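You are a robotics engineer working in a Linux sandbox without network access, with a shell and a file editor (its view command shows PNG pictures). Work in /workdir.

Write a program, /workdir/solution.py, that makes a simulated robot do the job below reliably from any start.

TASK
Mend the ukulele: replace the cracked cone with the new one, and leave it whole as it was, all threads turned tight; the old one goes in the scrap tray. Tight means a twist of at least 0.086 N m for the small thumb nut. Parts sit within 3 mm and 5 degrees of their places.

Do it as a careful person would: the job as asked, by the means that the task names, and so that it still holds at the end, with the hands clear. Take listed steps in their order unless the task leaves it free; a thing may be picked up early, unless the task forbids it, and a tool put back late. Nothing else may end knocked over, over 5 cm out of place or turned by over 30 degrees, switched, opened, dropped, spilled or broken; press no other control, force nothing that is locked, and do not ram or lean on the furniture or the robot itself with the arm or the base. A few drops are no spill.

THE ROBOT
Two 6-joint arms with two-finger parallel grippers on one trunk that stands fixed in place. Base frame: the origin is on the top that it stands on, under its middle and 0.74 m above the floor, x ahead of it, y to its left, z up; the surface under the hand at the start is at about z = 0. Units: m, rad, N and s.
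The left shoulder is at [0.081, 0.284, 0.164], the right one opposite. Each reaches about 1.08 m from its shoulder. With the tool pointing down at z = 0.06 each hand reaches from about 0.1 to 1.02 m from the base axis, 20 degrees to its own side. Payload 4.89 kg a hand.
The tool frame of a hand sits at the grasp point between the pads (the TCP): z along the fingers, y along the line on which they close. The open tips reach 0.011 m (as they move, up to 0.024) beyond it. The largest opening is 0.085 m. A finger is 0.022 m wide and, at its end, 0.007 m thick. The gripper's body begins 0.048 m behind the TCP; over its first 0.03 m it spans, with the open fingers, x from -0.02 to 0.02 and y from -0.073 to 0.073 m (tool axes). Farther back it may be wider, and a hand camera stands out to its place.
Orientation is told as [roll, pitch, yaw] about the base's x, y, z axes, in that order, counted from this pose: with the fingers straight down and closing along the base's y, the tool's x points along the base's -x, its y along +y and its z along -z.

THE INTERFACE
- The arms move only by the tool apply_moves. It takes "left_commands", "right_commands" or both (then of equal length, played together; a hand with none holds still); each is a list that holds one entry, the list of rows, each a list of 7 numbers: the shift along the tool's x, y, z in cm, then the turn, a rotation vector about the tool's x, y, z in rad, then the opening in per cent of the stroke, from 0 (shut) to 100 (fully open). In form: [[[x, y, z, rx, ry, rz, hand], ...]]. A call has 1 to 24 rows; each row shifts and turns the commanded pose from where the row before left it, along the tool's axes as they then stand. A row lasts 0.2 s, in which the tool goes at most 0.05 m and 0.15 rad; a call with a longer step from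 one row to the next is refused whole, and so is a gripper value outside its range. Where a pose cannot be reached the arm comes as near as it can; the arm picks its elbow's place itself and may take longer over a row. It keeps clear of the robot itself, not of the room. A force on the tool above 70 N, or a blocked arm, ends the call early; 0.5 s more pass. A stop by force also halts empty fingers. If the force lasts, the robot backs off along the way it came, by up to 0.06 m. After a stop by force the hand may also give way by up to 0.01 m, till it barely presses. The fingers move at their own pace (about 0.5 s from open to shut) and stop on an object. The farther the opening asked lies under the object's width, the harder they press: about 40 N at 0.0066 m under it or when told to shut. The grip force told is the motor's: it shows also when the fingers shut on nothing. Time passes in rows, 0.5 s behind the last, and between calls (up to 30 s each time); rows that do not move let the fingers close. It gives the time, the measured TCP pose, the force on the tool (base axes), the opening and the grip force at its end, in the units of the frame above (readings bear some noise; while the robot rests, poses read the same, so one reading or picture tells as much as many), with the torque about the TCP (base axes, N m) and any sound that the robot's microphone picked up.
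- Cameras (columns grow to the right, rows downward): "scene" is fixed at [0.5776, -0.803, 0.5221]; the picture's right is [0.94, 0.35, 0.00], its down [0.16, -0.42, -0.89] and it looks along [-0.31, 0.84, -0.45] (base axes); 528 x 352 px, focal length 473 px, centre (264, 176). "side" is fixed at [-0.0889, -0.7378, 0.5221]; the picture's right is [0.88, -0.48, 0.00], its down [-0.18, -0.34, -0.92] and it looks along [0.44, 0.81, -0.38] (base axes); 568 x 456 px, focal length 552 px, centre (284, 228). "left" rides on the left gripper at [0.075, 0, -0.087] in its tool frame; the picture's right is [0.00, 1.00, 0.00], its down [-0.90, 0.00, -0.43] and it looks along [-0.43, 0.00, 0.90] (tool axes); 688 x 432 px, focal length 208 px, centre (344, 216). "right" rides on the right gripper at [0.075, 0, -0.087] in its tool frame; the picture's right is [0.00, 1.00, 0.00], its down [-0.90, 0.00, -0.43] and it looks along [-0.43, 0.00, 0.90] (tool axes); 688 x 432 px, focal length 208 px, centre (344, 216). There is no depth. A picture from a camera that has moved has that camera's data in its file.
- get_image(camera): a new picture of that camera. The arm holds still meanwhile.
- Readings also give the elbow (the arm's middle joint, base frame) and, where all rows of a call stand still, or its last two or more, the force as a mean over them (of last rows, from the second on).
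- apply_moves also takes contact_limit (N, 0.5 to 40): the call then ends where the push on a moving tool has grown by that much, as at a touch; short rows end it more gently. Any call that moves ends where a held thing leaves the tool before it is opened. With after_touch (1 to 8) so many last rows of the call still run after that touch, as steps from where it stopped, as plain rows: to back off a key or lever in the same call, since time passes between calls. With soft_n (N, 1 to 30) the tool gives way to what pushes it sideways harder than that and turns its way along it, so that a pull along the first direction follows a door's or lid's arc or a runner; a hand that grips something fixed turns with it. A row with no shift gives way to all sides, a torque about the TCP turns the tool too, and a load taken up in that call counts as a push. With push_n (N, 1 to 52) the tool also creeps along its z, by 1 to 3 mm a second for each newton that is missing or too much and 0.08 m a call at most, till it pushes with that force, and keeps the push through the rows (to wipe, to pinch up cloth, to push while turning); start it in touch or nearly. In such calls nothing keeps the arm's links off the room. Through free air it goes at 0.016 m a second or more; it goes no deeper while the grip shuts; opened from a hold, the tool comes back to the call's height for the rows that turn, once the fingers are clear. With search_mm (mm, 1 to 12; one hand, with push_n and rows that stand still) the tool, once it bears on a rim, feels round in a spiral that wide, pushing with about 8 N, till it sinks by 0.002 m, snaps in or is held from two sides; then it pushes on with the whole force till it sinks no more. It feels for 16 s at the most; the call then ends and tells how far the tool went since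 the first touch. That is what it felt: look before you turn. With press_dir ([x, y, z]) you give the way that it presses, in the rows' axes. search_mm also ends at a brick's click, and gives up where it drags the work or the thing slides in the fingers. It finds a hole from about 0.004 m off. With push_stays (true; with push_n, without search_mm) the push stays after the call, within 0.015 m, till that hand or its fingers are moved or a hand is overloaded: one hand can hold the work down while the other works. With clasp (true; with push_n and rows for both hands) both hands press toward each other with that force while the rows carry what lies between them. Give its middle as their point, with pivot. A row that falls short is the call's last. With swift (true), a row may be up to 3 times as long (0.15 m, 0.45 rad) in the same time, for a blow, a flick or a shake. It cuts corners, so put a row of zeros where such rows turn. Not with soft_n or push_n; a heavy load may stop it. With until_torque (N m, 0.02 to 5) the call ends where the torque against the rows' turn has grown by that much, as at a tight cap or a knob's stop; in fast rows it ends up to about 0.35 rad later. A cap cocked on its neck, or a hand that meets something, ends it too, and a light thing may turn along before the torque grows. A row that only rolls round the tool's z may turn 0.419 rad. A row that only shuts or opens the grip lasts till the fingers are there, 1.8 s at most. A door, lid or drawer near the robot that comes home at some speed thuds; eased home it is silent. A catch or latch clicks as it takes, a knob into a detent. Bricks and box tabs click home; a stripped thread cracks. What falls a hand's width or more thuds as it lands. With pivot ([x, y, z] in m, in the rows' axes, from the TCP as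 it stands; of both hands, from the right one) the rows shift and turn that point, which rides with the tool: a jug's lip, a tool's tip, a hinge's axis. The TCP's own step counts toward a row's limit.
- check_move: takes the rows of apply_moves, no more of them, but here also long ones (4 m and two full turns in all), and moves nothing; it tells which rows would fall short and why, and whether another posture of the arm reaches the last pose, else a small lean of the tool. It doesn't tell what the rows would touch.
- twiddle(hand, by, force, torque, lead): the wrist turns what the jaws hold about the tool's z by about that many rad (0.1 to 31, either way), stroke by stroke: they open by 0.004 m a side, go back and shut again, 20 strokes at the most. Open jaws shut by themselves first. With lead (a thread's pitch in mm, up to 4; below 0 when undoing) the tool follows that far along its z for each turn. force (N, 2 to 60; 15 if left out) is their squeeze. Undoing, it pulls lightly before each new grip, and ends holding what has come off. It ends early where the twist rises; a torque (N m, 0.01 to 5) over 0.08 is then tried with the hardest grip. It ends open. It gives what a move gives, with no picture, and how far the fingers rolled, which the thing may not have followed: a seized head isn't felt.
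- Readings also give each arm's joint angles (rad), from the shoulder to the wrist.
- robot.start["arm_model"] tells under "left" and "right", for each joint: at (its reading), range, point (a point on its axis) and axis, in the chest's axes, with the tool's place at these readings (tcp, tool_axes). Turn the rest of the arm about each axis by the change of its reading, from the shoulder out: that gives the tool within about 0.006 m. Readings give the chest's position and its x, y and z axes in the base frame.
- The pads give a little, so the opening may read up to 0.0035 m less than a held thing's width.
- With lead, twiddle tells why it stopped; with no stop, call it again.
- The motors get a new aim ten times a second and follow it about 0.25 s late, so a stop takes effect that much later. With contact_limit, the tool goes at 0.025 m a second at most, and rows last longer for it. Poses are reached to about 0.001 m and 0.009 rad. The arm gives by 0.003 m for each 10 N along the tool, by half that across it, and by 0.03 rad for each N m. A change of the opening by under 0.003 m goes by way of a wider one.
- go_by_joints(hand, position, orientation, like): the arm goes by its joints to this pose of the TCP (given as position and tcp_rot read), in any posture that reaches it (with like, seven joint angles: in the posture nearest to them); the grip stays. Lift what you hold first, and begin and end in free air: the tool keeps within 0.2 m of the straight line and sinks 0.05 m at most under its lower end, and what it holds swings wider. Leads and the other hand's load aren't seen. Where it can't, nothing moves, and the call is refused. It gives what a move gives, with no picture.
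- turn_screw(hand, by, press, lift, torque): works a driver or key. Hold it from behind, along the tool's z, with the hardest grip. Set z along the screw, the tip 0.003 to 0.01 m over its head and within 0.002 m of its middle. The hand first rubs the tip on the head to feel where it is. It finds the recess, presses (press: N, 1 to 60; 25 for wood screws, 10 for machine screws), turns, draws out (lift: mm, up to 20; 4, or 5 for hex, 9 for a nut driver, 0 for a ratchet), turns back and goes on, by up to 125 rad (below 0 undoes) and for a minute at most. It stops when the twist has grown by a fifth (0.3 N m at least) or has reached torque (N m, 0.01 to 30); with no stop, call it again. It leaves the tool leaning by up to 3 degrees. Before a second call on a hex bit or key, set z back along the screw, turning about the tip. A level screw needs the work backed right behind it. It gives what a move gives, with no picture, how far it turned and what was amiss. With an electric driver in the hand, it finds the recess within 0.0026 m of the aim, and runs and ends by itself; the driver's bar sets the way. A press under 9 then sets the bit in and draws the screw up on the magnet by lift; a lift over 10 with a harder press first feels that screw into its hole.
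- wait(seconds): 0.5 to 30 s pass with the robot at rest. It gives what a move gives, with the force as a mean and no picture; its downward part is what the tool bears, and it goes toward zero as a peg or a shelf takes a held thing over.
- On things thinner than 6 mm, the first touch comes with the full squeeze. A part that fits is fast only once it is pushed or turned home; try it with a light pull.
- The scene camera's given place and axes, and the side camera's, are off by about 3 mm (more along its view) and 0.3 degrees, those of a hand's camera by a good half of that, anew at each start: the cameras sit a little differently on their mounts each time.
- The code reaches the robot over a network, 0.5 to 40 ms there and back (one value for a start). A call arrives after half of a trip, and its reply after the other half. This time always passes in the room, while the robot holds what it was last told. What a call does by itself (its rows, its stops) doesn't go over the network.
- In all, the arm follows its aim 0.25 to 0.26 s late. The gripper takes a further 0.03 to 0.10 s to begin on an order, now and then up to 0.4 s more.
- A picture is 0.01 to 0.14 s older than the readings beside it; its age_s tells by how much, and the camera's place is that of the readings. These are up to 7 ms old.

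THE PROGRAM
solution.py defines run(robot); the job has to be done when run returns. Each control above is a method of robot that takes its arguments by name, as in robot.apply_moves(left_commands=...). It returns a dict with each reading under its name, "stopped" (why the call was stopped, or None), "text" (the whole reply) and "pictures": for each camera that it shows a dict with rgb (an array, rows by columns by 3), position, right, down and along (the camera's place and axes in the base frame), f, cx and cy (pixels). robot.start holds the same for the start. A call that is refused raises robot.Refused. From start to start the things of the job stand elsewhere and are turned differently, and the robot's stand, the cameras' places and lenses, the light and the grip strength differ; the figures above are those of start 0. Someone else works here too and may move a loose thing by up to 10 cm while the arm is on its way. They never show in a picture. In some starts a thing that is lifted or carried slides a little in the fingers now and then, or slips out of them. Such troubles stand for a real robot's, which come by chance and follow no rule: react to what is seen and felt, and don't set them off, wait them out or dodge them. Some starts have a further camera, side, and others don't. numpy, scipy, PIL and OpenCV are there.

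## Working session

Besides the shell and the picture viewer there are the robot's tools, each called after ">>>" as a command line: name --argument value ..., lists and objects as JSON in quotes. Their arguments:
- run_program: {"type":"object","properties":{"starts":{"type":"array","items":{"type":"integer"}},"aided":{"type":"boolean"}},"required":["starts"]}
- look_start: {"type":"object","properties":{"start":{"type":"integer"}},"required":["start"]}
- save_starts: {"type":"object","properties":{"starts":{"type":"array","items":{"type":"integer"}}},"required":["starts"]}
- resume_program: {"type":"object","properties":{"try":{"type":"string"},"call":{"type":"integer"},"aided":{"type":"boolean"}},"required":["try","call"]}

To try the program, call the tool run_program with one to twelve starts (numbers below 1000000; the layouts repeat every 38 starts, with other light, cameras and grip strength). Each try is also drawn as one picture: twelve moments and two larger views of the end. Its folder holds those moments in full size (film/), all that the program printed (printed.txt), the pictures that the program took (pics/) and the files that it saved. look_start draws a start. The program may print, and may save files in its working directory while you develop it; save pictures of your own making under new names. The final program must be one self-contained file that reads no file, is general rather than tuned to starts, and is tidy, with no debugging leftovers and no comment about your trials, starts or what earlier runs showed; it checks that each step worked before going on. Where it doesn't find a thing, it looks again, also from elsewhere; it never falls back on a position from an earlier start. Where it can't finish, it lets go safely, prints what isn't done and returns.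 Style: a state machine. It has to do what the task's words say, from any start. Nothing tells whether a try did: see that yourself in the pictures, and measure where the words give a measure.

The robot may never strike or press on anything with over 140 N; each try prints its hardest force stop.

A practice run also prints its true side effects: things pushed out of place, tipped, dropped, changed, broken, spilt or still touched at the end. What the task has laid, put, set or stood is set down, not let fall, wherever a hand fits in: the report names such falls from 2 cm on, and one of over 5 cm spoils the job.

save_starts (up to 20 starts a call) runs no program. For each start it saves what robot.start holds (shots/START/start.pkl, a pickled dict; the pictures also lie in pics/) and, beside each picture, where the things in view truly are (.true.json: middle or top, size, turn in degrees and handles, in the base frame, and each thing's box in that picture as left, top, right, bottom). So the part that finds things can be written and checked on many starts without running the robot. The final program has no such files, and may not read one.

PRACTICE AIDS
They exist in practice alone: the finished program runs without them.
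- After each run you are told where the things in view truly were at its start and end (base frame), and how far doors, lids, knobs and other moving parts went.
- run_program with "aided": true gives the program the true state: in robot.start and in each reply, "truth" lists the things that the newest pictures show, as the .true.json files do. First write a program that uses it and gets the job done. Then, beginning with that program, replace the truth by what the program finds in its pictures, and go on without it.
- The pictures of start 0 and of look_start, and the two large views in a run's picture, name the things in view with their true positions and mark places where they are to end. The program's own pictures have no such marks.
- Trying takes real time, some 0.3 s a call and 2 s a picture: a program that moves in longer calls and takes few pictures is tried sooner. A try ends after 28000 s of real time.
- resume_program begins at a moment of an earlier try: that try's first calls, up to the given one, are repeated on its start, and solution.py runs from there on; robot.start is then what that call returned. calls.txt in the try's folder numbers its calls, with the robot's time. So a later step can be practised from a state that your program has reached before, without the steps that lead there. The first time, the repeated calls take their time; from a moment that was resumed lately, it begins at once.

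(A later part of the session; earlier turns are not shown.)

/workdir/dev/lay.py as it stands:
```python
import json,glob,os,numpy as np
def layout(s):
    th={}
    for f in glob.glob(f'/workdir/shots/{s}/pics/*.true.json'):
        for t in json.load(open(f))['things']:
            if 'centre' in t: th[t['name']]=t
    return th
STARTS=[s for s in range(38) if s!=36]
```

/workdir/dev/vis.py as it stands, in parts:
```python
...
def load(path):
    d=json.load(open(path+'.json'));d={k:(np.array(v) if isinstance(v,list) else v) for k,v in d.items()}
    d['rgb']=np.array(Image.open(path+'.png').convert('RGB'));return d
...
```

View /workdir/runs/014_start0/film.png

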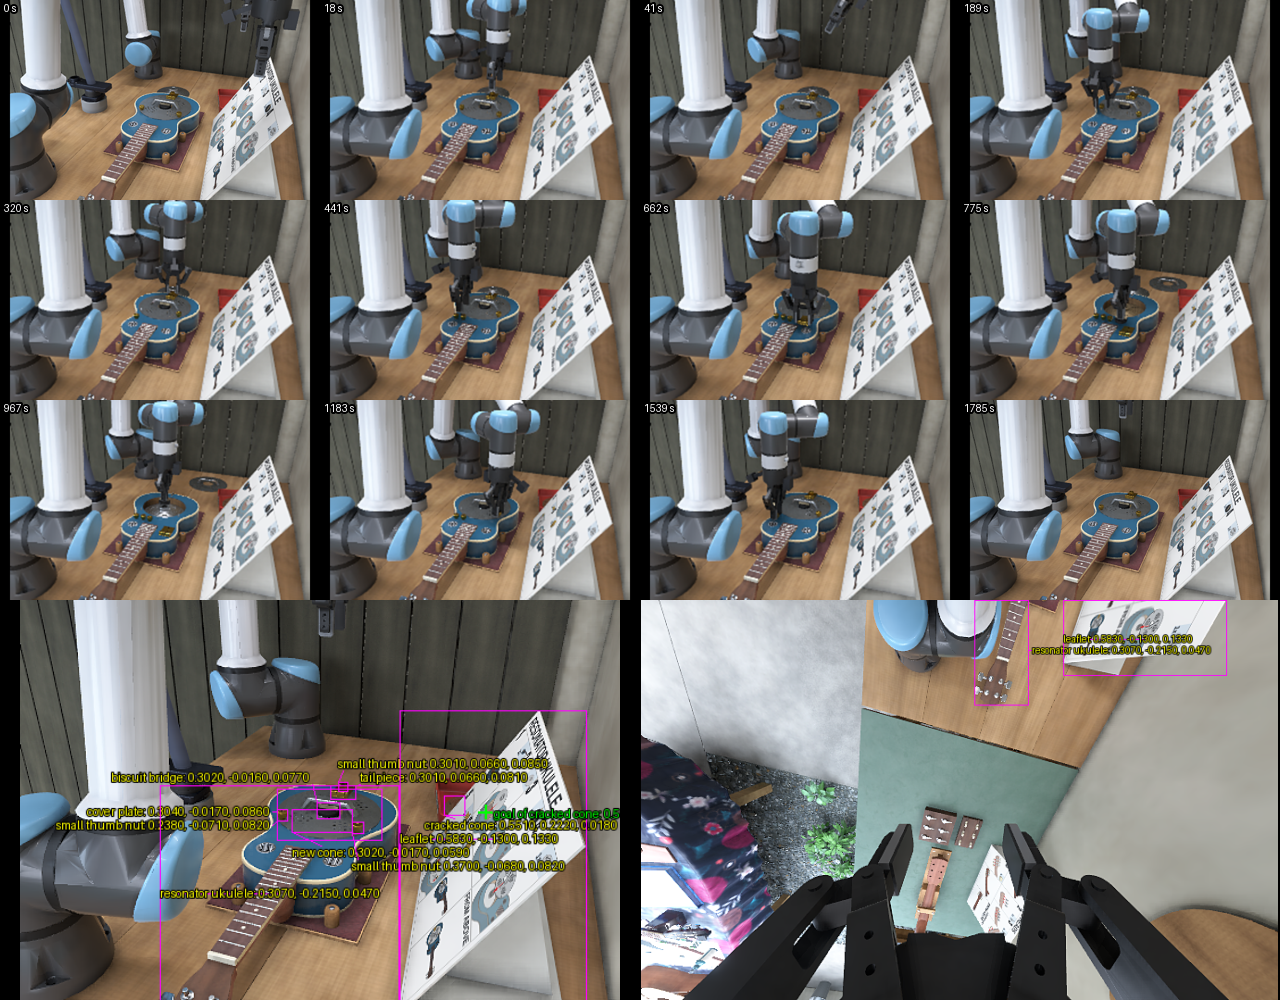

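```bash
cd /workdir; cat > dev/lg.sh <<'E'
#!/bin/bash
# lg.sh run from to  (robot seconds)
awk -v a=$2 -v b=$3 '{t=substr($1,2)+0; if(t>=a&&t<=b)print}' runs/$1/log.txt | grep -v "${4:-   ~\|settle\|\] *pic}" | cut -c1-${5:-175}
E
chmod +x dev/lg.sh; dev/lg.sh 014_start1 880 1700 '   ~\|settle\|\] *pic\|feel_to\|> carry\|way\|choose_grip\|shut\|> find\|> let_go\|> straddle'; grep -B8 -A3 TROUBLE runs/014_start1/log.txt | cut -c1-170
```

```text
[882 c290]    see CONE <242.8 375.0 0.0|0 0.0 0.0> s0.68 TRUE(243 375 f0 y78 t0)
[882 c290]  take new cone <0.4 0.1 -43.7|-90 0.0 0.2> 0.0400 -> None <0.4 0.1 -43.7|-0 -0.2 0.0>
[882 c290] > seat
[905 c298]    see BODY <354.0 32.9 73.0|1 0.0 0.0> s0.99 
[921 c309]  lower <354.1 32.6 88.7|90 0.2 -0.0> 0.0310 -> 0.0001 <0.4 0.1 -43.7|-0 -0.2 0.0>
[921 c309] seat -> True 
[923 c311] ===== rebuild 3
[948 c321]    see BODY <354.4 31.9 73.0|0 0.0 0.0> s0.90 
[948 c321]    see CONE <353.5 32.3 45.0|90 0.0 0.0> s0.93 TRUE(354 33 f45 y78 t0)
[948 c321] find new cone -> None <353.5 32.3 45.0|90 0.0 0.0>TRUE(354 33 f45 y78 t0)
[948 c321] > finish new cone
[948 c321] ===== rebuild 1
[952 c325]    see BODY <354.4 32.4 73.0|1 0.0 0.0> s0.89 
[952 c325]    see BISCUIT <379.2 -71.7 73.0|-0 0.0 0.0> s0.87 TRUE(379 -71 f73 y0 t0)
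[952 c325] find biscuit bridge -> None <379.2 -71.7 73.0|-0 0.0 0.0>TRUE(379 -71 f73 y0 t0)
[952 c325] > pick biscuit bridge
[954 c328]    see BISCUIT <379.2 -71.4 73.0|1 0.0 0.0> s0.81 TRUE(379 -71 f73 y0 t0)
[958 c332]    see BISCUIT <379.3 -72.0 73.0|1 0.0 0.0> s0.72 TRUE(379 -72 f73 y1 t1)
[958 c332]  take biscuit bridge <-0.3 -0.2 -39.4|0 0.2 0.0> 0.0040 -> None <-0.3 -0.2 -39.4|0 0.2 0.0>
[958 c332] > seat
[965 c335]    see BODY <354.2 32.6 73.0|0 0.0 0.0> s0.86 
[969 c337]  lower <354.4 32.8 105.4|0 -0.2 0.0> 0.0090 -> -0.0005 <-0.3 -0.2 -39.4|0 0.2 0.0>
[969 c337] seat -> True 
[971 c339] ===== rebuild 2
[973 c342]    see BODY <354.3 32.2 73.0|1 0.0 0.0> s0.89 
[973 c342]    see BISCUIT <353.4 32.5 66.0|0 0.0 0.0> s0.96 TRUE(354 33 f66 y0 t0)
[973 c342] find biscuit bridge -> None <353.4 32.5 66.0|0 0.0 0.0>TRUE(354 33 f66 y0 t0)
[973 c342] > finish biscuit bridge
[973 c342] ===== rebuild 1
[979 c346]    see PLATE <379.3 507.5 0.0|1 0.0 0.0> s0.94 TRUE(379 508 f0 y1 t0)
[979 c346] find cover plate -> None <379.3 507.5 0.0|1 0.0 0.0>TRUE(379 508 f0 y1 t0)
[979 c346] > pick cover plate
[982 c349]    see PLATE <379.6 507.5 0.0|1 0.0 0.0> s0.95 TRUE(379 508 f0 y1 t0)
[986 c353]    see PLATE <379.1 507.6 0.0|1 0.0 0.0> s0.95 TRUE(379 508 f0 y1 t0)
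[986 c353]  take cover plate <-0.2 -0.1 -42.2|-0 -0.2 0.0> 0.0160 -> None <-0.2 -0.1 -42.2|-0 -0.2 0.0>
[986 c353] > seat
[1013 c360]    see BODY <354.4 32.1 73.0|0 0.0 0.0> s0.88 
[1019 c362]  lower <354.6 32.2 115.2|1 0.2 0.0> 0.0170 -> 0.0001 <-0.2 -0.1 -42.2|-0 -0.2 0.0>
[1019 c362] seat -> True 
[1021 c364] ===== rebuild 2
[1023 c367]    see BODY <354.3 32.3 73.0|0 0.0 0.0> s0.90 
[1023 c367]    see PLATE <354.1 31.7 73.0|0 0.0 0.0> s0.89 TRUE(354 32 f73 y0 t0)
[1023 c367] find cover plate -> None <354.1 31.7 73.0|0 0.0 0.0>TRUE(354 32 f73 y0 t0)
[1023 c367] > finish cover plate
[1023 c367] ===== rebuild 1
[1028 c371]    see BODY <354.4 32.4 73.0|0 0.0 0.0> s0.88 
[1028 c371]    see TAILPIECE <414.0 -116.6 73.0|2 0.0 0.0> s0.71 TRUE(414 -117 f73 y2 t0)
[1028 c371] find tailpiece -> None <414.0 -116.6 73.0|2 0.0 0.0>TRUE(414 -117 f73 y2 t0)
[1028 c371] > pick tailpiece
[1031 c374]    see TAILPIECE <414.1 -116.7 73.0|2 0.0 0.0> s0.72 TRUE(414 -117 f73 y2 t0)
[1038 c381]    see TAILPIECE <413.8 -116.8 73.0|1 0.0 0.0> s0.53 TRUE(414 -117 f73 y1 t0)
[1038 c381]  take tailpiece <-14.7 -0.4 -23.3|90 -0.0 -0.2> 0.0340 -> None <-14.7 -0.4 -23.3|90 -0.0 -0.2>
[1038 c381] > seat
[1053 c386]    see BODY <354.2 32.2 73.0|1 0.0 0.0> s0.95 
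[1057 c388]  lower <354.1 101.5 98.3|-89 0.2 0.0> 0.0140 -> 0.0042 <-14.7 -0.4 -23.3|90 -0.0 -0.2>
[1058 c390]    see BODY <354.1 32.4 73.0|1 0.0 0.0> s0.90 
[1068 c400]  lower <354.0 101.6 98.3|-89 0.2 0.0> 0.0140 -> 0.0029 <-14.7 -0.4 -23.3|90 -0.0 -0.2>
[1073 c401]   STOP stopped in row 2 (left hand): it sank and bears again, or is held from two sides; the commanded pose is now the measured one
[1073 c401]  wriggle 3 -> None <353.6 100.4 98.6|-89 0.1 -0.1> F[-0.3, 0.6, 0.8] gap33.8
[1073 c401] seat -> True 
[1075 c403] ===== rebuild 2
[1077 c406]    see BODY <354.4 32.7 73.0|0 0.0 0.0> s0.87 
[1077 c406]    see TAILPIECE <353.2 116.2 75.0|1 0.0 0.0> s0.74 TRUE(353 116 f75 y1 t0)
[1077 c406] find tailpiece -> None <353.2 116.2 75.0|1 0.0 0.0>TRUE(353 116 f75 y1 t0)
[1077 c406] > finish tailpiece
[1077 c406] ===== rebuild 1
[1077 c406] ===== screw 2
[1082 c410]    see BODY <354.7 33.1 73.0|0 0.0 0.0> s0.88 
[1082 c410]    see NUT <343.5 -76.6 73.0|0 0.0 0.0> s0.87 TRUE(344 -76 f73 y2 t0)
[1082 c410] find far nut -> None <343.5 -76.6 73.0|0 0.0 0.0>TRUE(344 -76 f73 y2 t0)
[1082 c410] > pick far nut
[1084 c413]    see NUT <343.3 -76.6 73.0|0 0.0 0.0> s0.86 TRUE(344 -76 f73 y2 t0)
[1088 c417]    see NUT <343.4 -76.6 73.0|0 0.0 0.0> s0.68 TRUE(344 -76 f73 y2 t1)
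[1088 c417]  take far nut <-0.1 -0.2 -26.9|0 -0.0 0.3> 0.0180 -> None <-0.1 -0.2 -26.9|0 -0.0 0.3>
[1088 c417] > seat
[1095 c420]    see BODY <354.6 32.5 73.0|1 0.0 0.0> s0.80 
[1099 c424]  lower <421.2 -18.6 105.9|-0 0.0 -0.3> 0.0060 -> -0.0001 <-0.1 -0.2 -26.9|0 -0.0 0.3>
[1099 c424] seat -> True 
[1158 c425] twiddle 20 15 0.2000 -> ( 19.0240) <421.3 -18.3 102.9|170 -0.3 -0.6> F[-1.0, -0.1, 0.5] gap26.0
[1161 c427] ===== screw 3
[1168 c431]    see BODY <354.4 32.9 73.0|1 0.0 0.0> s0.75 
[1230 c433] twiddle 25 15 0.2000 -> ( 19.0240) <421.0 -17.9 101.6|169 -0.4 0.3> F[-0.2, -0.6, 1.0] gap26.4
[1232 c435] ===== screw 4
[1239 c439]    see BODY <354.2 32.9 73.0|1 0.0 0.0> s0.75 
[1254 c443]  STOP the twist at the wrist rose to the torque asked for
[1254 c443] twiddle 25 15 0.2000 -> (the twist at the wrist rose to the torque asked for 0.2970) <421.3 -18.1 101.4|-17 -0.1 -0.1> F[-0.3, -0.6, 0.2] gap27.0
[1256 c445] > finish far nut
[1256 c445] ===== screw 1
[1260 c450]    see BODY <354.0 33.1 73.0|1 0.0 0.0> s0.91 
[1260 c450]    see NUT <319.6 -75.9 73.0|0 0.0 0.0> s0.85 TRUE(320 -76 f73 y-4 t0)
[1260 c450] find tail nut -> None <319.6 -75.9 73.0|0 0.0 0.0>TRUE(320 -76 f73 y-4 t0)
[1260 c450] > pick tail nut
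[1263 c453]    see NUT <319.7 -76.1 73.0|0 0.0 0.0> s0.87 TRUE(320 -76 f73 y-4 t0)
[1266 c456]    see NUT <319.9 -75.9 73.0|0 0.0 0.0> s0.71 TRUE(320 -76 f73 y-4 t1)
[1266 c456]  take tail nut <0.2 -0.3 -29.9|0 0.1 -0.4> 0.0180 -> None <0.2 -0.3 -29.9|0 0.1 -0.4>
[1266 c456] > seat
[1280 c461]    see BODY <354.4 33.0 73.0|1 0.0 0.0> s0.89 
[1290 c472]  lower <353.3 117.1 111.9|-0 -0.1 0.4> 0.0060 -> 0.0002 <0.2 -0.3 -29.9|0 0.1 -0.4>
[1290 c472] seat -> True 
[1350 c473] twiddle 20 15 0.2000 -> ( 18.8500) <353.6 116.9 111.2|179 0.3 0.1> F[0.8, 0.5, 0.7] gap27.5
[1352 c475] ===== screw 2
[1359 c479]    see BODY <354.6 32.8 73.0|1 0.0 0.0> s0.88 
[1421 c482] twiddle 25 15 0.2000 -> ( 18.8500) <352.6 116.2 111.0|180 -0.4 -0.5> F[-0.6, -0.2, 0.6] gap26.2
[1424 c484] ===== screw 3
[1430 c488]    see BODY <353.7 32.4 73.0|1 0.0 0.0> s0.90 
[1453 c501]  STOP the twist at the wrist rose to the torque asked for
[1453 c501] twiddle 25 15 0.2000 -> (the twist at the wrist rose to the torque asked for 0.6630) <352.7 116.4 111.6|18 -0.1 0.1> F[-0.2, 0.5, 0.1] gap26.5
[1455 c503] > finish tail nut
[1455 c503] ===== screw 1
[1460 c508]    see BODY <354.0 32.3 73.0|1 0.0 0.0> s0.90 
[1460 c508]    see NUT <296.7 -77.7 73.0|1 0.0 0.0> s0.87 TRUE(297 -78 f73 y2 t0)
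[1460 c508] find near nut -> None <296.7 -77.7 73.0|1 0.0 0.0>TRUE(297 -78 f73 y2 t0)
[1460 c508] > pick near nut
[1462 c511]    see NUT <296.8 -77.9 73.0|1 0.0 0.0> s0.88 TRUE(297 -78 f73 y2 t0)
[1466 c515]    see NUT <297.1 -78.1 73.0|1 0.0 0.0> s0.64 TRUE(297 -78 f73 y2 t0)
[1466 c515]  take near nut <-0.1 -0.3 -27.5|1 0.1 -0.3> 0.0180 -> None <-0.1 -0.3 -27.5|0 0.1 -0.3>
[1466 c515] > seat
[1471 c518]    see BODY <353.8 32.5 73.0|1 0.0 0.0> s0.84 
[1474 c520]  lower <288.7 -20.4 106.5|-0 -0.1 0.3> 0.0060 -> -0.0001 <-0.1 -0.3 -27.5|0 0.1 -0.3>
[1474 c520] seat -> True 
[1534 c521] twiddle 20 15 0.2000 -> ( 19.1990) <288.4 -19.9 104.3|160 0.7 0.7> F[-0.3, 0.3, 0.1] gap27.6
[1536 c523] ===== screw 2
[1544 c528]    see BODY <353.9 32.5 73.0|1 0.0 0.0> s0.85 
[1614 c533]  STOP the twist at the wrist rose to the torque asked for
[1614 c533] twiddle 25 15 0.2000 -> (the twist at the wrist rose to the torque asked for 18.3610) <288.3 -20.1 100.3|-139 0.9 0.3> F[-0.3, 0.0, -0.3] gap26.0
[1617 c535] ===== screw 3
[1623 c539]    see BODY <353.8 32.2 73.0|1 0.0 0.0> s0.85 
[1644 c551]  STOP the twist at the wrist rose to the torque asked for
[1644 c551] twiddle 25 15 0.2000 -> (the twist at the wrist rose to the torque asked for 0.2970) <288.0 -19.9 102.1|-23 0.0 -0.1> F[-0.7, 0.2, 0.0] gap27.6
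[1645 c553] > finish near nut
[1645 c553] ===== screw 1
[1645 c553] ===== check 2
[1649 c558]   see BODY <354.1 32.7 73.0|1 0.0 0.0> s0.86 
[1649 c558]   see NUT <288.3 -19.9 75.0|1 0.0 0.0> s0.82 TRUE(288 -20 f75 y-37 t0)
[1653 c562]   see BODY <353.6 32.5 73.0|1 0.0 0.0> s0.86 
[1653 c562]   see NUT <352.5 116.6 78.0|1 0.0 0.0> s0.50 TRUE(353 117 f78 y-57 t0)
[1657 c565]   see BODY <353.8 32.4 73.0|1 0.0 0.0> s0.78 
[1657 c565]   see NUT <420.5 -18.5 75.0|1 0.0 0.0> s0.91 TRUE(421 -18 f75 y-31 t0)
[1663 c570]   see BODY <353.8 32.7 73.0|1 0.0 0.0> s0.87 
[1663 c570]   see TAILPIECE <351.6 116.3 75.0|-4 0.0 0.0> s0.69 TRUE(352 115 f75 y-4 t0)
[1668 c575]   see BODY <353.8 32.5 73.0|1 0.0 0.0> s0.89 
[1668 c575]   see PLATE <353.7 32.0 73.0|0 0.0 0.0> s0.82 TRUE(354 32 f73 y1 t0)
[1668 c575] > withdraw
[713 c174]  > carry <379.9 507.6 50.0|0 0.0 -0.1>
[713 c174]   way (0 1 22) (-72 102 23) (-104 202 6) (-100 287 -27) (-57 382 -27) (25 475 -28)
[715 c175]      ~ <353.8 32.8 95.8|1 0.0 0.0> TRUE(354 33 f96 y1 t0) gap16.1
[721 c176]      ~ <285.8 129.7 96.4|1 0.0 0.0> TRUE(286 130 f96 y1 t0) gap16.1
[726 c177]      ~ <249.3 236.2 73.7|1 0.0 0.0> TRUE(250 236 f74 y1 t0) gap16.1
[730 c178]      ~ <249.9 301.7 46.1|1 0.0 0.0> TRUE(250 302 f46 y1 t0) gap16.1
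[730 c179]      ~ <249.9 301.7 46.1|1 0.0 0.0> TRUE(250 302 f46 y1 t0) gap16.1
[735 c180]      ~ <311.6 367.1 44.2|1 0.0 0.0> TRUE(312 367 f44 y1 t0) gap16.1
[735 c180]   !! TROUBLE carry the left arm cannot get there
[735 c180] > recover
[735 c180] ===== strip 2
[735 c180] > set_down <379.4 507.4 0.0|0 0.0 0.0>
```

```bash
cd /workdir; cat > /tmp/t1.py <<'E'
import pickle,glob,sys
for run in sys.argv[1:]:
    last=None
    for f in sorted(glob.glob(f'runs/{run}/p*.pkl')):
        p=pickle.load(open(f,'rb'))
        t={x['name']:x for x in p['truth'] or [] if 'centre' in x}
        if 'tailpiece' in t and 'resonator ukulele' in t:
            a=t['tailpiece'];b=t['resonator ukulele']
            s=(a['centre'],a['yaw'],a['foot_top_z'],b['yaw'],b['centre'])
            if s!=last: print(f[-8:],s)
            last=s
E
python /tmp/t1.py 014_start1 | tail -14; python /tmp/t1.py 014_start0 | tail -14; dev/lg.sh 014_start0 1000 1800 '   ~\|settle\|\] *pic\|feel_to\|> carry\|way\|choose_grip\|shut\|> find\|> let_go\|> straddle\|BODY\|> pick\|take\|====\|> seat'
```

```text
p012.pkl ([0.356, 0.115, 0.081], -90.0, [0.075, 0.087], -90.0, [0.356, -0.167, 0.047])
p014.pkl ([0.356, 0.115, 0.081], -90.0, [0.075, 0.087], -90.0, [0.356, -0.166, 0.047])
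p016.pkl ([0.353, 0.116, 0.081], -89.0, [0.075, 0.087], -89.0, [0.356, -0.166, 0.047])
p019.pkl ([0.353, 0.116, 0.081], -90.0, [0.075, 0.087], -89.0, [0.356, -0.166, 0.047])
p020.pkl ([0.414, -0.117, 0.079], -88.0, [0.073, 0.085], -89.0, [0.356, -0.166, 0.047])
p060.pkl ([0.414, -0.117, 0.079], -89.0, [0.073, 0.085], -89.0, [0.356, -0.166, 0.047])
p061.pkl ([0.354, 0.117, 0.101], -90.0, [0.095, 0.107], -89.0, [0.356, -0.166, 0.047])
p062.pkl ([0.354, 0.117, 0.098], -90.0, [0.092, 0.104], -89.0, [0.356, -0.165, 0.047])
p063.pkl ([0.353, 0.116, 0.081], -89.0, [0.075, 0.087], -89.0, [0.356, -0.165, 0.047])
p069.pkl ([0.353, 0.116, 0.081], -89.0, [0.075, 0.087], -89.0, [0.357, -0.165, 0.047])
p074.pkl ([0.353, 0.117, 0.081], -94.0, [0.075, 0.087], -89.0, [0.357, -0.165, 0.047])
p075.pkl ([0.351, 0.115, 0.081], -94.0, [0.075, 0.087], -89.0, [0.357, -0.165, 0.047])
p076.pkl ([0.352, 0.115, 0.081], -94.0, [0.075, 0.087], -89.0, [0.357, -0.166, 0.047])
p080.pkl ([0.352, 0.115, 0.081], -94.0, [0.075, 0.087], -89.0, [0.357, -0.165, 0.047])
p001.pkl ([0.307, 0.064, 0.081], -90.0, [0.075, 0.087], -90.0, [0.307, -0.218, 0.047])
p011.pkl ([0.306, 0.064, 0.081], -90.0, [0.075, 0.087], -90.0, [0.306, -0.217, 0.047])
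p013.pkl ([0.304, 0.064, 0.081], -90.0, [0.075, 0.087], -90.0, [0.306, -0.217, 0.047])
p015.pkl ([0.302, 0.065, 0.081], -89.0, [0.075, 0.087], -89.0, [0.307, -0.216, 0.047])
p019.pkl ([0.365, -0.168, 0.079], -90.0, [0.073, 0.085], -89.0, [0.307, -0.216, 0.047])
p059.pkl ([0.365, -0.168, 0.079], -89.0, [0.073, 0.085], -89.0, [0.307, -0.216, 0.047])
p060.pkl ([0.301, 0.066, 0.101], -89.0, [0.095, 0.107], -89.0, [0.307, -0.216, 0.047])
p061.pkl ([0.303, 0.066, 0.096], -89.0, [0.09, 0.103], -89.0, [0.307, -0.216, 0.047])
p062.pkl ([0.303, 0.066, 0.081], -89.0, [0.075, 0.087], -89.0, [0.307, -0.216, 0.047])
p068.pkl ([0.302, 0.066, 0.081], -89.0, [0.075, 0.087], -89.0, [0.307, -0.216, 0.047])
p074.pkl ([0.301, 0.066, 0.081], -90.0, [0.075, 0.087], -89.0, [0.307, -0.215, 0.047])
p076.pkl ([0.301, 0.066, 0.081], -90.0, [0.075, 0.087], -89.0, [0.307, -0.216, 0.047])
p083.pkl ([0.301, 0.066, 0.081], -90.0, [0.075, 0.087], -89.0, [0.307, -0.215, 0.047])
[1032 c385]  lower <303.8 -18.8 115.8|1 -0.1 0.3> 0.0170 -> 0.0003 <0.0 -0.0 -42.8|-0 0.1 -0.3>
[1032 c385] seat -> True 
[1036 c390]    see PLATE <304.4 -18.1 73.0|1 0.0 0.0> s0.88 TRUE(304 -18 f73 y1 t0)
[1036 c390] find cover plate -> None <304.4 -18.1 73.0|1 0.0 0.0>TRUE(304 -18 f73 y1 t0)
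[1036 c390] > finish cover plate
[1042 c394]    see TAILPIECE <364.4 -167.6 73.0|0 0.0 0.0> s0.71 TRUE(365 -168 f73 y0 t0)
[1042 c394] find tailpiece -> None <364.4 -167.6 73.0|0 0.0 0.0>TRUE(365 -168 f73 y0 t0)
[1044 c397]    see TAILPIECE <364.5 -167.9 73.0|1 0.0 0.0> s0.72 TRUE(365 -168 f73 y0 t0)
[1050 c403]    see TAILPIECE <364.2 -167.8 73.0|1 0.0 0.0> s0.51 TRUE(365 -168 f73 y1 t0)
[1077 c421]  lower <302.9 50.5 98.5|-89 0.0 0.0> 0.0140 -> 0.0054 <-15.1 -0.2 -23.5|90 0.0 0.0>
[1082 c426]  lower <302.9 50.5 98.5|-89 0.0 0.0> 0.0140 -> 0.0067 <-15.1 -0.2 -23.5|90 0.0 0.0>
[1085 c427]   STOP stopped in row 2 (left hand): it sank and bears again, or is held from two sides; the commanded pose is now the measured one
[1085 c427]  wriggle 3 -> None <303.3 49.8 98.6|-89 0.4 -0.1> F[-0.1, -0.2, 0.8] gap34.0
[1085 c427] seat -> True 
[1089 c432]    see TAILPIECE <303.1 65.8 75.0|2 0.0 0.0> s0.64 TRUE(303 66 f75 y1 t0)
[1089 c432] find tailpiece -> None <303.1 65.8 75.0|2 0.0 0.0>TRUE(303 66 f75 y1 t0)
[1089 c432] > finish tailpiece
[1094 c436]    see NUT <292.8 -127.7 73.0|0 0.0 0.0> s0.85 TRUE(293 -128 f73 y6 t0)
[1094 c436] find far nut -> None <292.8 -127.7 73.0|0 0.0 0.0>TRUE(293 -128 f73 y6 t0)
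[1096 c439]    see NUT <293.0 -127.8 73.0|0 0.0 0.0> s0.82 TRUE(293 -128 f73 y6 t0)
[1105 c449]    see NUT <292.8 -127.3 73.0|0 0.0 0.0> s0.72 TRUE(293 -127 f73 y6 t1)
[1124 c466]  lower <370.5 -69.7 106.5|0 -0.1 -0.2> 0.0060 -> -0.0000 <0.0 0.1 -27.5|0 0.1 0.2>
[1124 c466] seat -> True 
[1183 c467] twiddle 20 15 0.2000 -> ( 19.1990) <370.9 -69.3 105.3|160 -0.6 0.1> F[0.3, 1.0, -0.2] gap27.4
[1265 c479]  STOP the twist at the wrist rose to the torque asked for
[1265 c479] twiddle 25 15 0.2000 -> (the twist at the wrist rose to the torque asked for 18.3430) <370.9 -68.8 100.1|-144 0.0 -0.2> F[0.0, -0.1, 0.0] gap27.1
[1294 c495]  STOP the twist at the wrist rose to the torque asked for
[1294 c495] twiddle 25 15 0.2000 -> (the twist at the wrist rose to the torque asked for 0.3840) <370.1 -68.3 103.1|-28 0.2 -0.1> F[0.8, 0.5, 0.2] gap27.5
[1297 c497] > finish far nut
[1301 c502]    see NUT <270.0 -125.1 73.0|1 0.0 0.0> s0.85 TRUE(270 -125 f73 y0 t0)
[1301 c502] find tail nut -> None <270.0 -125.1 73.0|1 0.0 0.0>TRUE(270 -125 f73 y0 t0)
[1303 c505]    see NUT <269.9 -125.3 73.0|1 0.0 0.0> s0.84 TRUE(270 -125 f73 y0 t0)
[1309 c510]    see NUT <269.8 -125.4 73.0|1 0.0 0.0> s0.68 TRUE(270 -126 f73 y0 t0)
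[1329 c522]  lower <301.8 65.6 112.5|0 -0.1 -0.1> 0.0060 -> 0.0002 <-0.4 0.1 -30.5|0 0.1 0.1>
[1329 c522] seat -> True 
[1387 c523] twiddle 20 15 0.2000 -> ( 19.0240) <301.9 66.2 113.0|170 0.0 0.1> F[0.2, 0.6, 0.2] gap27.7
[1460 c533] twiddle 25 15 0.2000 -> ( 19.0240) <300.7 66.4 111.1|170 0.0 0.0> F[0.2, -0.6, 0.3] gap27.6
[1504 c552]  STOP the twist at the wrist rose to the torque asked for
[1504 c552] twiddle 25 15 0.2000 -> (the twist at the wrist rose to the torque asked for 2.9320) <300.7 66.5 111.2|179 -0.1 -0.1> F[-0.6, 0.0, -0.5] gap27.6
[1526 c561]  STOP the twist at the wrist rose to the torque asked for
[1526 c561] twiddle 25 15 0.2000 -> (the twist at the wrist rose to the torque asked for 0.0350) <301.4 66.4 112.2|-6 -0.2 0.0> F[-0.2, -0.7, -0.2] gap26.2
[1529 c563] > finish tail nut
[1534 c568]    see NUT <246.1 -127.3 73.0|1 0.0 0.0> s0.85 TRUE(246 -127 f73 y3 t0)
[1534 c568] find near nut -> None <246.1 -127.3 73.0|1 0.0 0.0>TRUE(246 -127 f73 y3 t0)
[1537 c571]    see NUT <245.9 -127.0 73.0|1 0.0 0.0> s0.80 TRUE(246 -127 f73 y3 t0)
[1546 c581]    see NUT <245.5 -127.2 73.0|1 0.0 0.0> s0.66 TRUE(246 -127 f73 y3 t0)
[1557 c590]  lower <238.7 -71.3 105.7|0 0.2 0.0> 0.0060 -> 0.0001 <-0.4 0.1 -26.7|-0 -0.2 0.0>
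[1557 c590] seat -> True 
[1616 c591] twiddle 20 15 0.2000 -> ( 19.3730) <238.1 -71.0 106.5|149 0.1 -0.7> F[0.0, 0.2, -0.5] gap26.9
[1695 c610] twiddle 25 15 0.2000 -> ( 19.3730) <238.2 -71.1 100.7|150 -0.7 -0.2> F[1.3, -0.7, 0.2] gap26.2
[1731 c629]  STOP the twist at the wrist rose to the torque asked for
[1731 c629] twiddle 25 15 0.2000 -> (the twist at the wrist rose to the torque asked for 2.8450) <238.1 -70.8 100.9|-139 0.3 0.0> F[0.2, -0.1, 0.3] gap27.3
[1756 c640]  STOP the twist at the wrist rose to the torque asked for
[1756 c640] twiddle 25 15 0.2000 -> (the twist at the wrist rose to the torque asked for 0.2970) <238.3 -70.9 102.2|-21 -0.2 -0.0> F[-0.1, -0.2, -0.5] gap27.4
[1758 c642] > finish near nut
[1762 c647]   see NUT <237.7 -70.4 75.0|1 0.0 0.0> s0.75 TRUE(238 -71 f75 y115 t0)
[1766 c651]   see NUT <301.2 66.3 78.0|1 0.0 0.0> s0.50 TRUE(301 66 f78 y129 t0)
[1770 c654]   see NUT <370.2 -67.9 75.0|1 0.0 0.0> s0.87 TRUE(370 -68 f75 y-40 t0)
[1776 c659]   see TAILPIECE <301.2 66.2 75.0|1 0.0 0.0> s0.68 TRUE(301 66 f75 y0 t0)
[1781 c663]   see PLATE <304.0 -17.2 73.0|1 0.0 0.0> s0.79 TRUE(304 -17 f73 y1 t0)
[1781 c663] > withdraw
```

```bash
cd /workdir; cat dev/vt.py dev/hl.py; grep -n 'pic 7[0-6]' runs/014_start1/log.txt; dev/lg.sh 014_start1 1350 1455 '   ~\|pic' | cut -c1-150; ls runs | grep '^01[01]'
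```

```text
import sys,glob,pickle; sys.path.insert(0,'/workdir/dev')
for f in sorted(glob.glob('/workdir/dev/src/[a-h]_*.py')): exec(compile(open(f).read(),f,'exec'))
from vis import P,sheet,save,Image
import lay
NOM=np.eye(4);NOM[:3,:3]=np.diag(TOOL_AXES)@np.array([[0,1,0],[-.9026,0,-.4305],[-.4305,0,.9026]]).T;NOM[:3,3]=[-.075,0,.087]
def handof(p):
    if 'hand' in p: return p['hand']
    H=np.eye(4);H[:3,:3]=p['R']@np.diag(TOOL_AXES);H[:3,3]=p['tcp'];return H
def mountof(x):
    D=np.eye(4);D[:3,:3]=Rotation.from_rotvec(x[3:6]).as_matrix();D[:3,3]=x[:3];return NOM@D
def V(p,mount=None):
    v=View(p,handof(p),p.get('mount',NOM) if mount is None else mount,p['gap']);v.rgb=p['rgb'];v.p=p;return v
def fmt(T): return f"{(T[:3,3]*1000).round(2).tolist()} {np.degrees(angles_of(T)).round(2).tolist()}"
def draw(v,items,box=None,k=4,mask=True,size=None,shade=None):
    px=[(v.trace(T,*g.edges(v,T))) for sh,T in items for g in sh.groups]
    if box is None:
        a=np.vstack([p for p,_ in px]);c=(a.max(0)+a.min(0))/2;r=max((a.max(0)-a.min(0))/[4,3])*.5+5;box=[int(c[0]-4*r),int(c[1]-3*r),int(c[0]+4*r),int(c[1]+3*r)]
    if size: k=size/(box[2]-box[0])
    im=v.rgb.copy() if shade is None else np.dstack([(np.clip(v.shades[shade],0,1)*255).astype(np.uint8)]*3)
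    if mask: im[v.shades['seen']<.5,1]//=2;im[v.shades['seen']<.5,2]|=64
    im=np.array(Image.fromarray(im).crop(box).resize((int((box[2]-box[0])*k),int((box[3]-box[1])*k)),Image.BICUBIC))
    for p,n in px:
        for q,m in zip((p+.5-box[:2])*k,n):
            cv2.line(im,tuple(int(t) for t in np.clip(q,-999,9999)),tuple(int(t) for t in np.clip(q+m*3,-999,9999)),(0,255,0));cv2.circle(im,tuple(int(t) for t in np.clip(q,-999,9999)),1,(255,0,0),-1)
    return im
import time
exec(open('/workdir/dev/vt.py').read())
def drops(name,pat='013_start*'):
    for d in sorted(glob.glob('/workdir/runs/'+pat)):
        for r in pickle.load(open(d+'/drops.pkl','rb')):
            if r['name'].endswith(name): r['run']=d.split('/')[-1];yield r
def crop(p,c,r,size):
    v=V(p);uv=v.project(np.array(c));h=r*208/np.linalg.norm(apply(v.to_camera,np.array(c)))
    return np.array(Image.fromarray(p['rgb']).crop([int(uv[0]-h),int(uv[1]-h),int(uv[0]+h),int(uv[1]+h)]).resize((size,size),Image.BICUBIC))
class FakeRobot:
    start=pickle.load(open('/workdir/shots/3/start.pkl','rb'))
def fake(body,tray=frame(0.55,0.25)):
    j=Job(FakeRobot());j.note_body(body);j.tray=tray;j.arm=j.left;return j
599:[1260 c450]  pic 70 <319.3 -76.1 135.5|-0 0.4 -0.3>
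605:[1263 c453]  pic 71 <319.3 -76.3 119.3|-0 -0.1 -0.3>
611:[1266 c456]  pic 72 <319.7 -75.8 102.9|0 -0.1 0.4>
621:[1280 c461]  pic 73 <352.5 116.9 126.5|0 0.0 0.4>
643:[1359 c479]  pic 74 <353.9 117.5 132.0|0 -0.1 -0.3>
651:[1430 c488]  pic 75 <353.8 117.1 132.1|-0 -0.4 0.2>
661:[1460 c508]  pic 76 <297.7 -78.2 133.0|-0 0.2 0.1>
[1350 c473] twiddle 20 15 0.2000 -> ( 18.8500) <353.6 116.9 111.2|179 0.3 0.1> F[0.8, 0.5, 0.7] gap27.5
[1352 c475] ===== screw 2
[1352 c475] > straddle tail nut
[1359 c479]    see BODY <354.6 32.8 73.0|1 0.0 0.0> s0.88 
[1360 c480]  settle <353.5 116.8 132.0|0 0.0 0.0> 0.0007 -> None <353.3 116.7 132.1|-0 -0.1 0.2> F[-0.1, 0.0, 0.3] gap29.8
[1362 c481]  feel_to <353.5 116.8 112.0|0 0.0 0.0> 5.0000 0.0030 -> False <353.4 116.7 111.7|0 0.2 -0.1> F[0.1, -0.3, -1.2] gap29.8
[1362 c481]  settle <353.5 116.8 112.0|0 0.0 0.0> -> None <353.4 116.7 111.7|0 0.2 -0.1> F[0.1, -0.3, -1.2] gap29.8
[1421 c482] twiddle 25 15 0.2000 -> ( 18.8500) <352.6 116.2 111.0|180 -0.4 -0.5> F[-0.6, -0.2, 0.6] gap26.2
[1424 c484] ===== screw 3
[1424 c484] > straddle tail nut
[1430 c488]    see BODY <353.7 32.4 73.0|1 0.0 0.0> s0.90 
[1431 c489]  settle <352.6 116.4 132.0|0 0.0 0.0> 0.0007 -> None <352.7 115.9 132.2|-0 0.1 0.1> F[0.6, -0.4, 0.1] gap30.7
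[1433 c490]  feel_to <352.6 116.4 112.0|0 0.0 0.0> 5.0000 0.0030 -> False <353.0 116.4 111.3|0 0.1 -0.4> F[-0.3, -0.1, 0.0] gap30.7
[1440 c500]  settle <352.6 116.4 112.0|0 0.0 0.0> -> None <351.9 116.0 111.8|0 -0.3 0.5> F[0.0, -1.0, -0.7] gap30.7
[1453 c501]  STOP the twist at the wrist rose to the torque asked for
[1453 c501] twiddle 25 15 0.2000 -> (the twist at the wrist rose to the torque asked for 0.6630) <352.7 116.4 111.6|18 -0.1 0.1> F[-0.2, 0.5, 0.1] gap
[1455 c503] > finish tail nut
[1455 c503] ===== screw 1
[1455 c503] > find near nut
010_start24
010_start3
011_start0
011_start1
011_start10
011_start2
011_start4
011_start5
011_start6
011_start7
011_start8
011_start9
```

```bash
cd /workdir; cat > /tmp/t2.py <<'E'
import pickle,glob,sys
for run in sys.argv[1:]:
    last=None
    for f in sorted(glob.glob(f'runs/{run}/p*.pkl'))[60:]:
        p=pickle.load(open(f,'rb'))
        s=sorted((round(x['centre'][0]*1000),round(x['foot_top_z'][0]*1000),(x['yaw']+90+135)%180-135) for x in p['truth'] or [] if 'nut' in x['name'] and x['foot_top_z'][0]>0.0745)
        if s!=last: print(f[-8:],s)
        last=s
E
python /tmp/t2.py 014_start0 014_start1; grep -n twiddle runs/014_start0/calls.txt | tail -4 | cut -c1-400; grep -h -o 'sound[^,]*' runs/0*/log.txt runs/0*/printed.txt 2>/dev/null | sort | uniq -c | head
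```

```text
p061.pkl []
p066.pkl [(371, 94, 6.0)]
p067.pkl [(371, 77, -6.0)]
p068.pkl [(370, 75, -37.0)]
p069.pkl [(370, 75, -40.0)]
p072.pkl [(303, 94, 0.0), (370, 75, -40.0)]
p073.pkl [(302, 80, -10.0), (370, 75, -40.0)]
p074.pkl [(301, 78, -24.0), (370, 75, -40.0)]
p075.pkl [(301, 78, -46.0), (370, 75, -40.0)]
p076.pkl [(301, 78, -51.0), (370, 75, -40.0)]
p079.pkl [(238, 92, 4.0), (301, 78, -51.0), (370, 75, -40.0)]
p080.pkl [(238, 77, -27.0), (301, 78, -51.0), (370, 75, -40.0)]
p081.pkl [(238, 75, -57.0), (301, 78, -51.0), (370, 75, -40.0)]
p082.pkl [(238, 75, -63.0), (301, 78, -51.0), (370, 75, -40.0)]
p083.pkl [(238, 75, -65.0), (301, 78, -51.0), (370, 75, -40.0)]
p061.pkl []
p067.pkl [(421, 92, 2.0)]
p068.pkl [(421, 77, -9.0)]
p069.pkl [(421, 75, -24.0)]
p070.pkl [(421, 75, -31.0)]
p073.pkl [(353, 97, -4.0), (421, 75, -31.0)]
p074.pkl [(353, 80, -14.0), (421, 75, -31.0)]
p075.pkl [(352, 78, -15.0), (421, 75, -31.0)]
p076.pkl [(353, 78, -57.0), (421, 75, -31.0)]
p079.pkl [(289, 92, 2.0), (353, 78, -57.0), (421, 75, -31.0)]
p080.pkl [(288, 77, -16.0), (353, 78, -57.0), (421, 75, -31.0)]
p081.pkl [(288, 75, -34.0), (353, 78, -57.0), (421, 75, -31.0)]
p082.pkl [(288, 75, -37.0), (353, 78, -57.0), (421, 75, -31.0)]
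602:602 1615.7 s twiddle
621:621 1694.8 s twiddle
640:640 1730.9 s twiddle
651:651 1755.5 s twiddle
```

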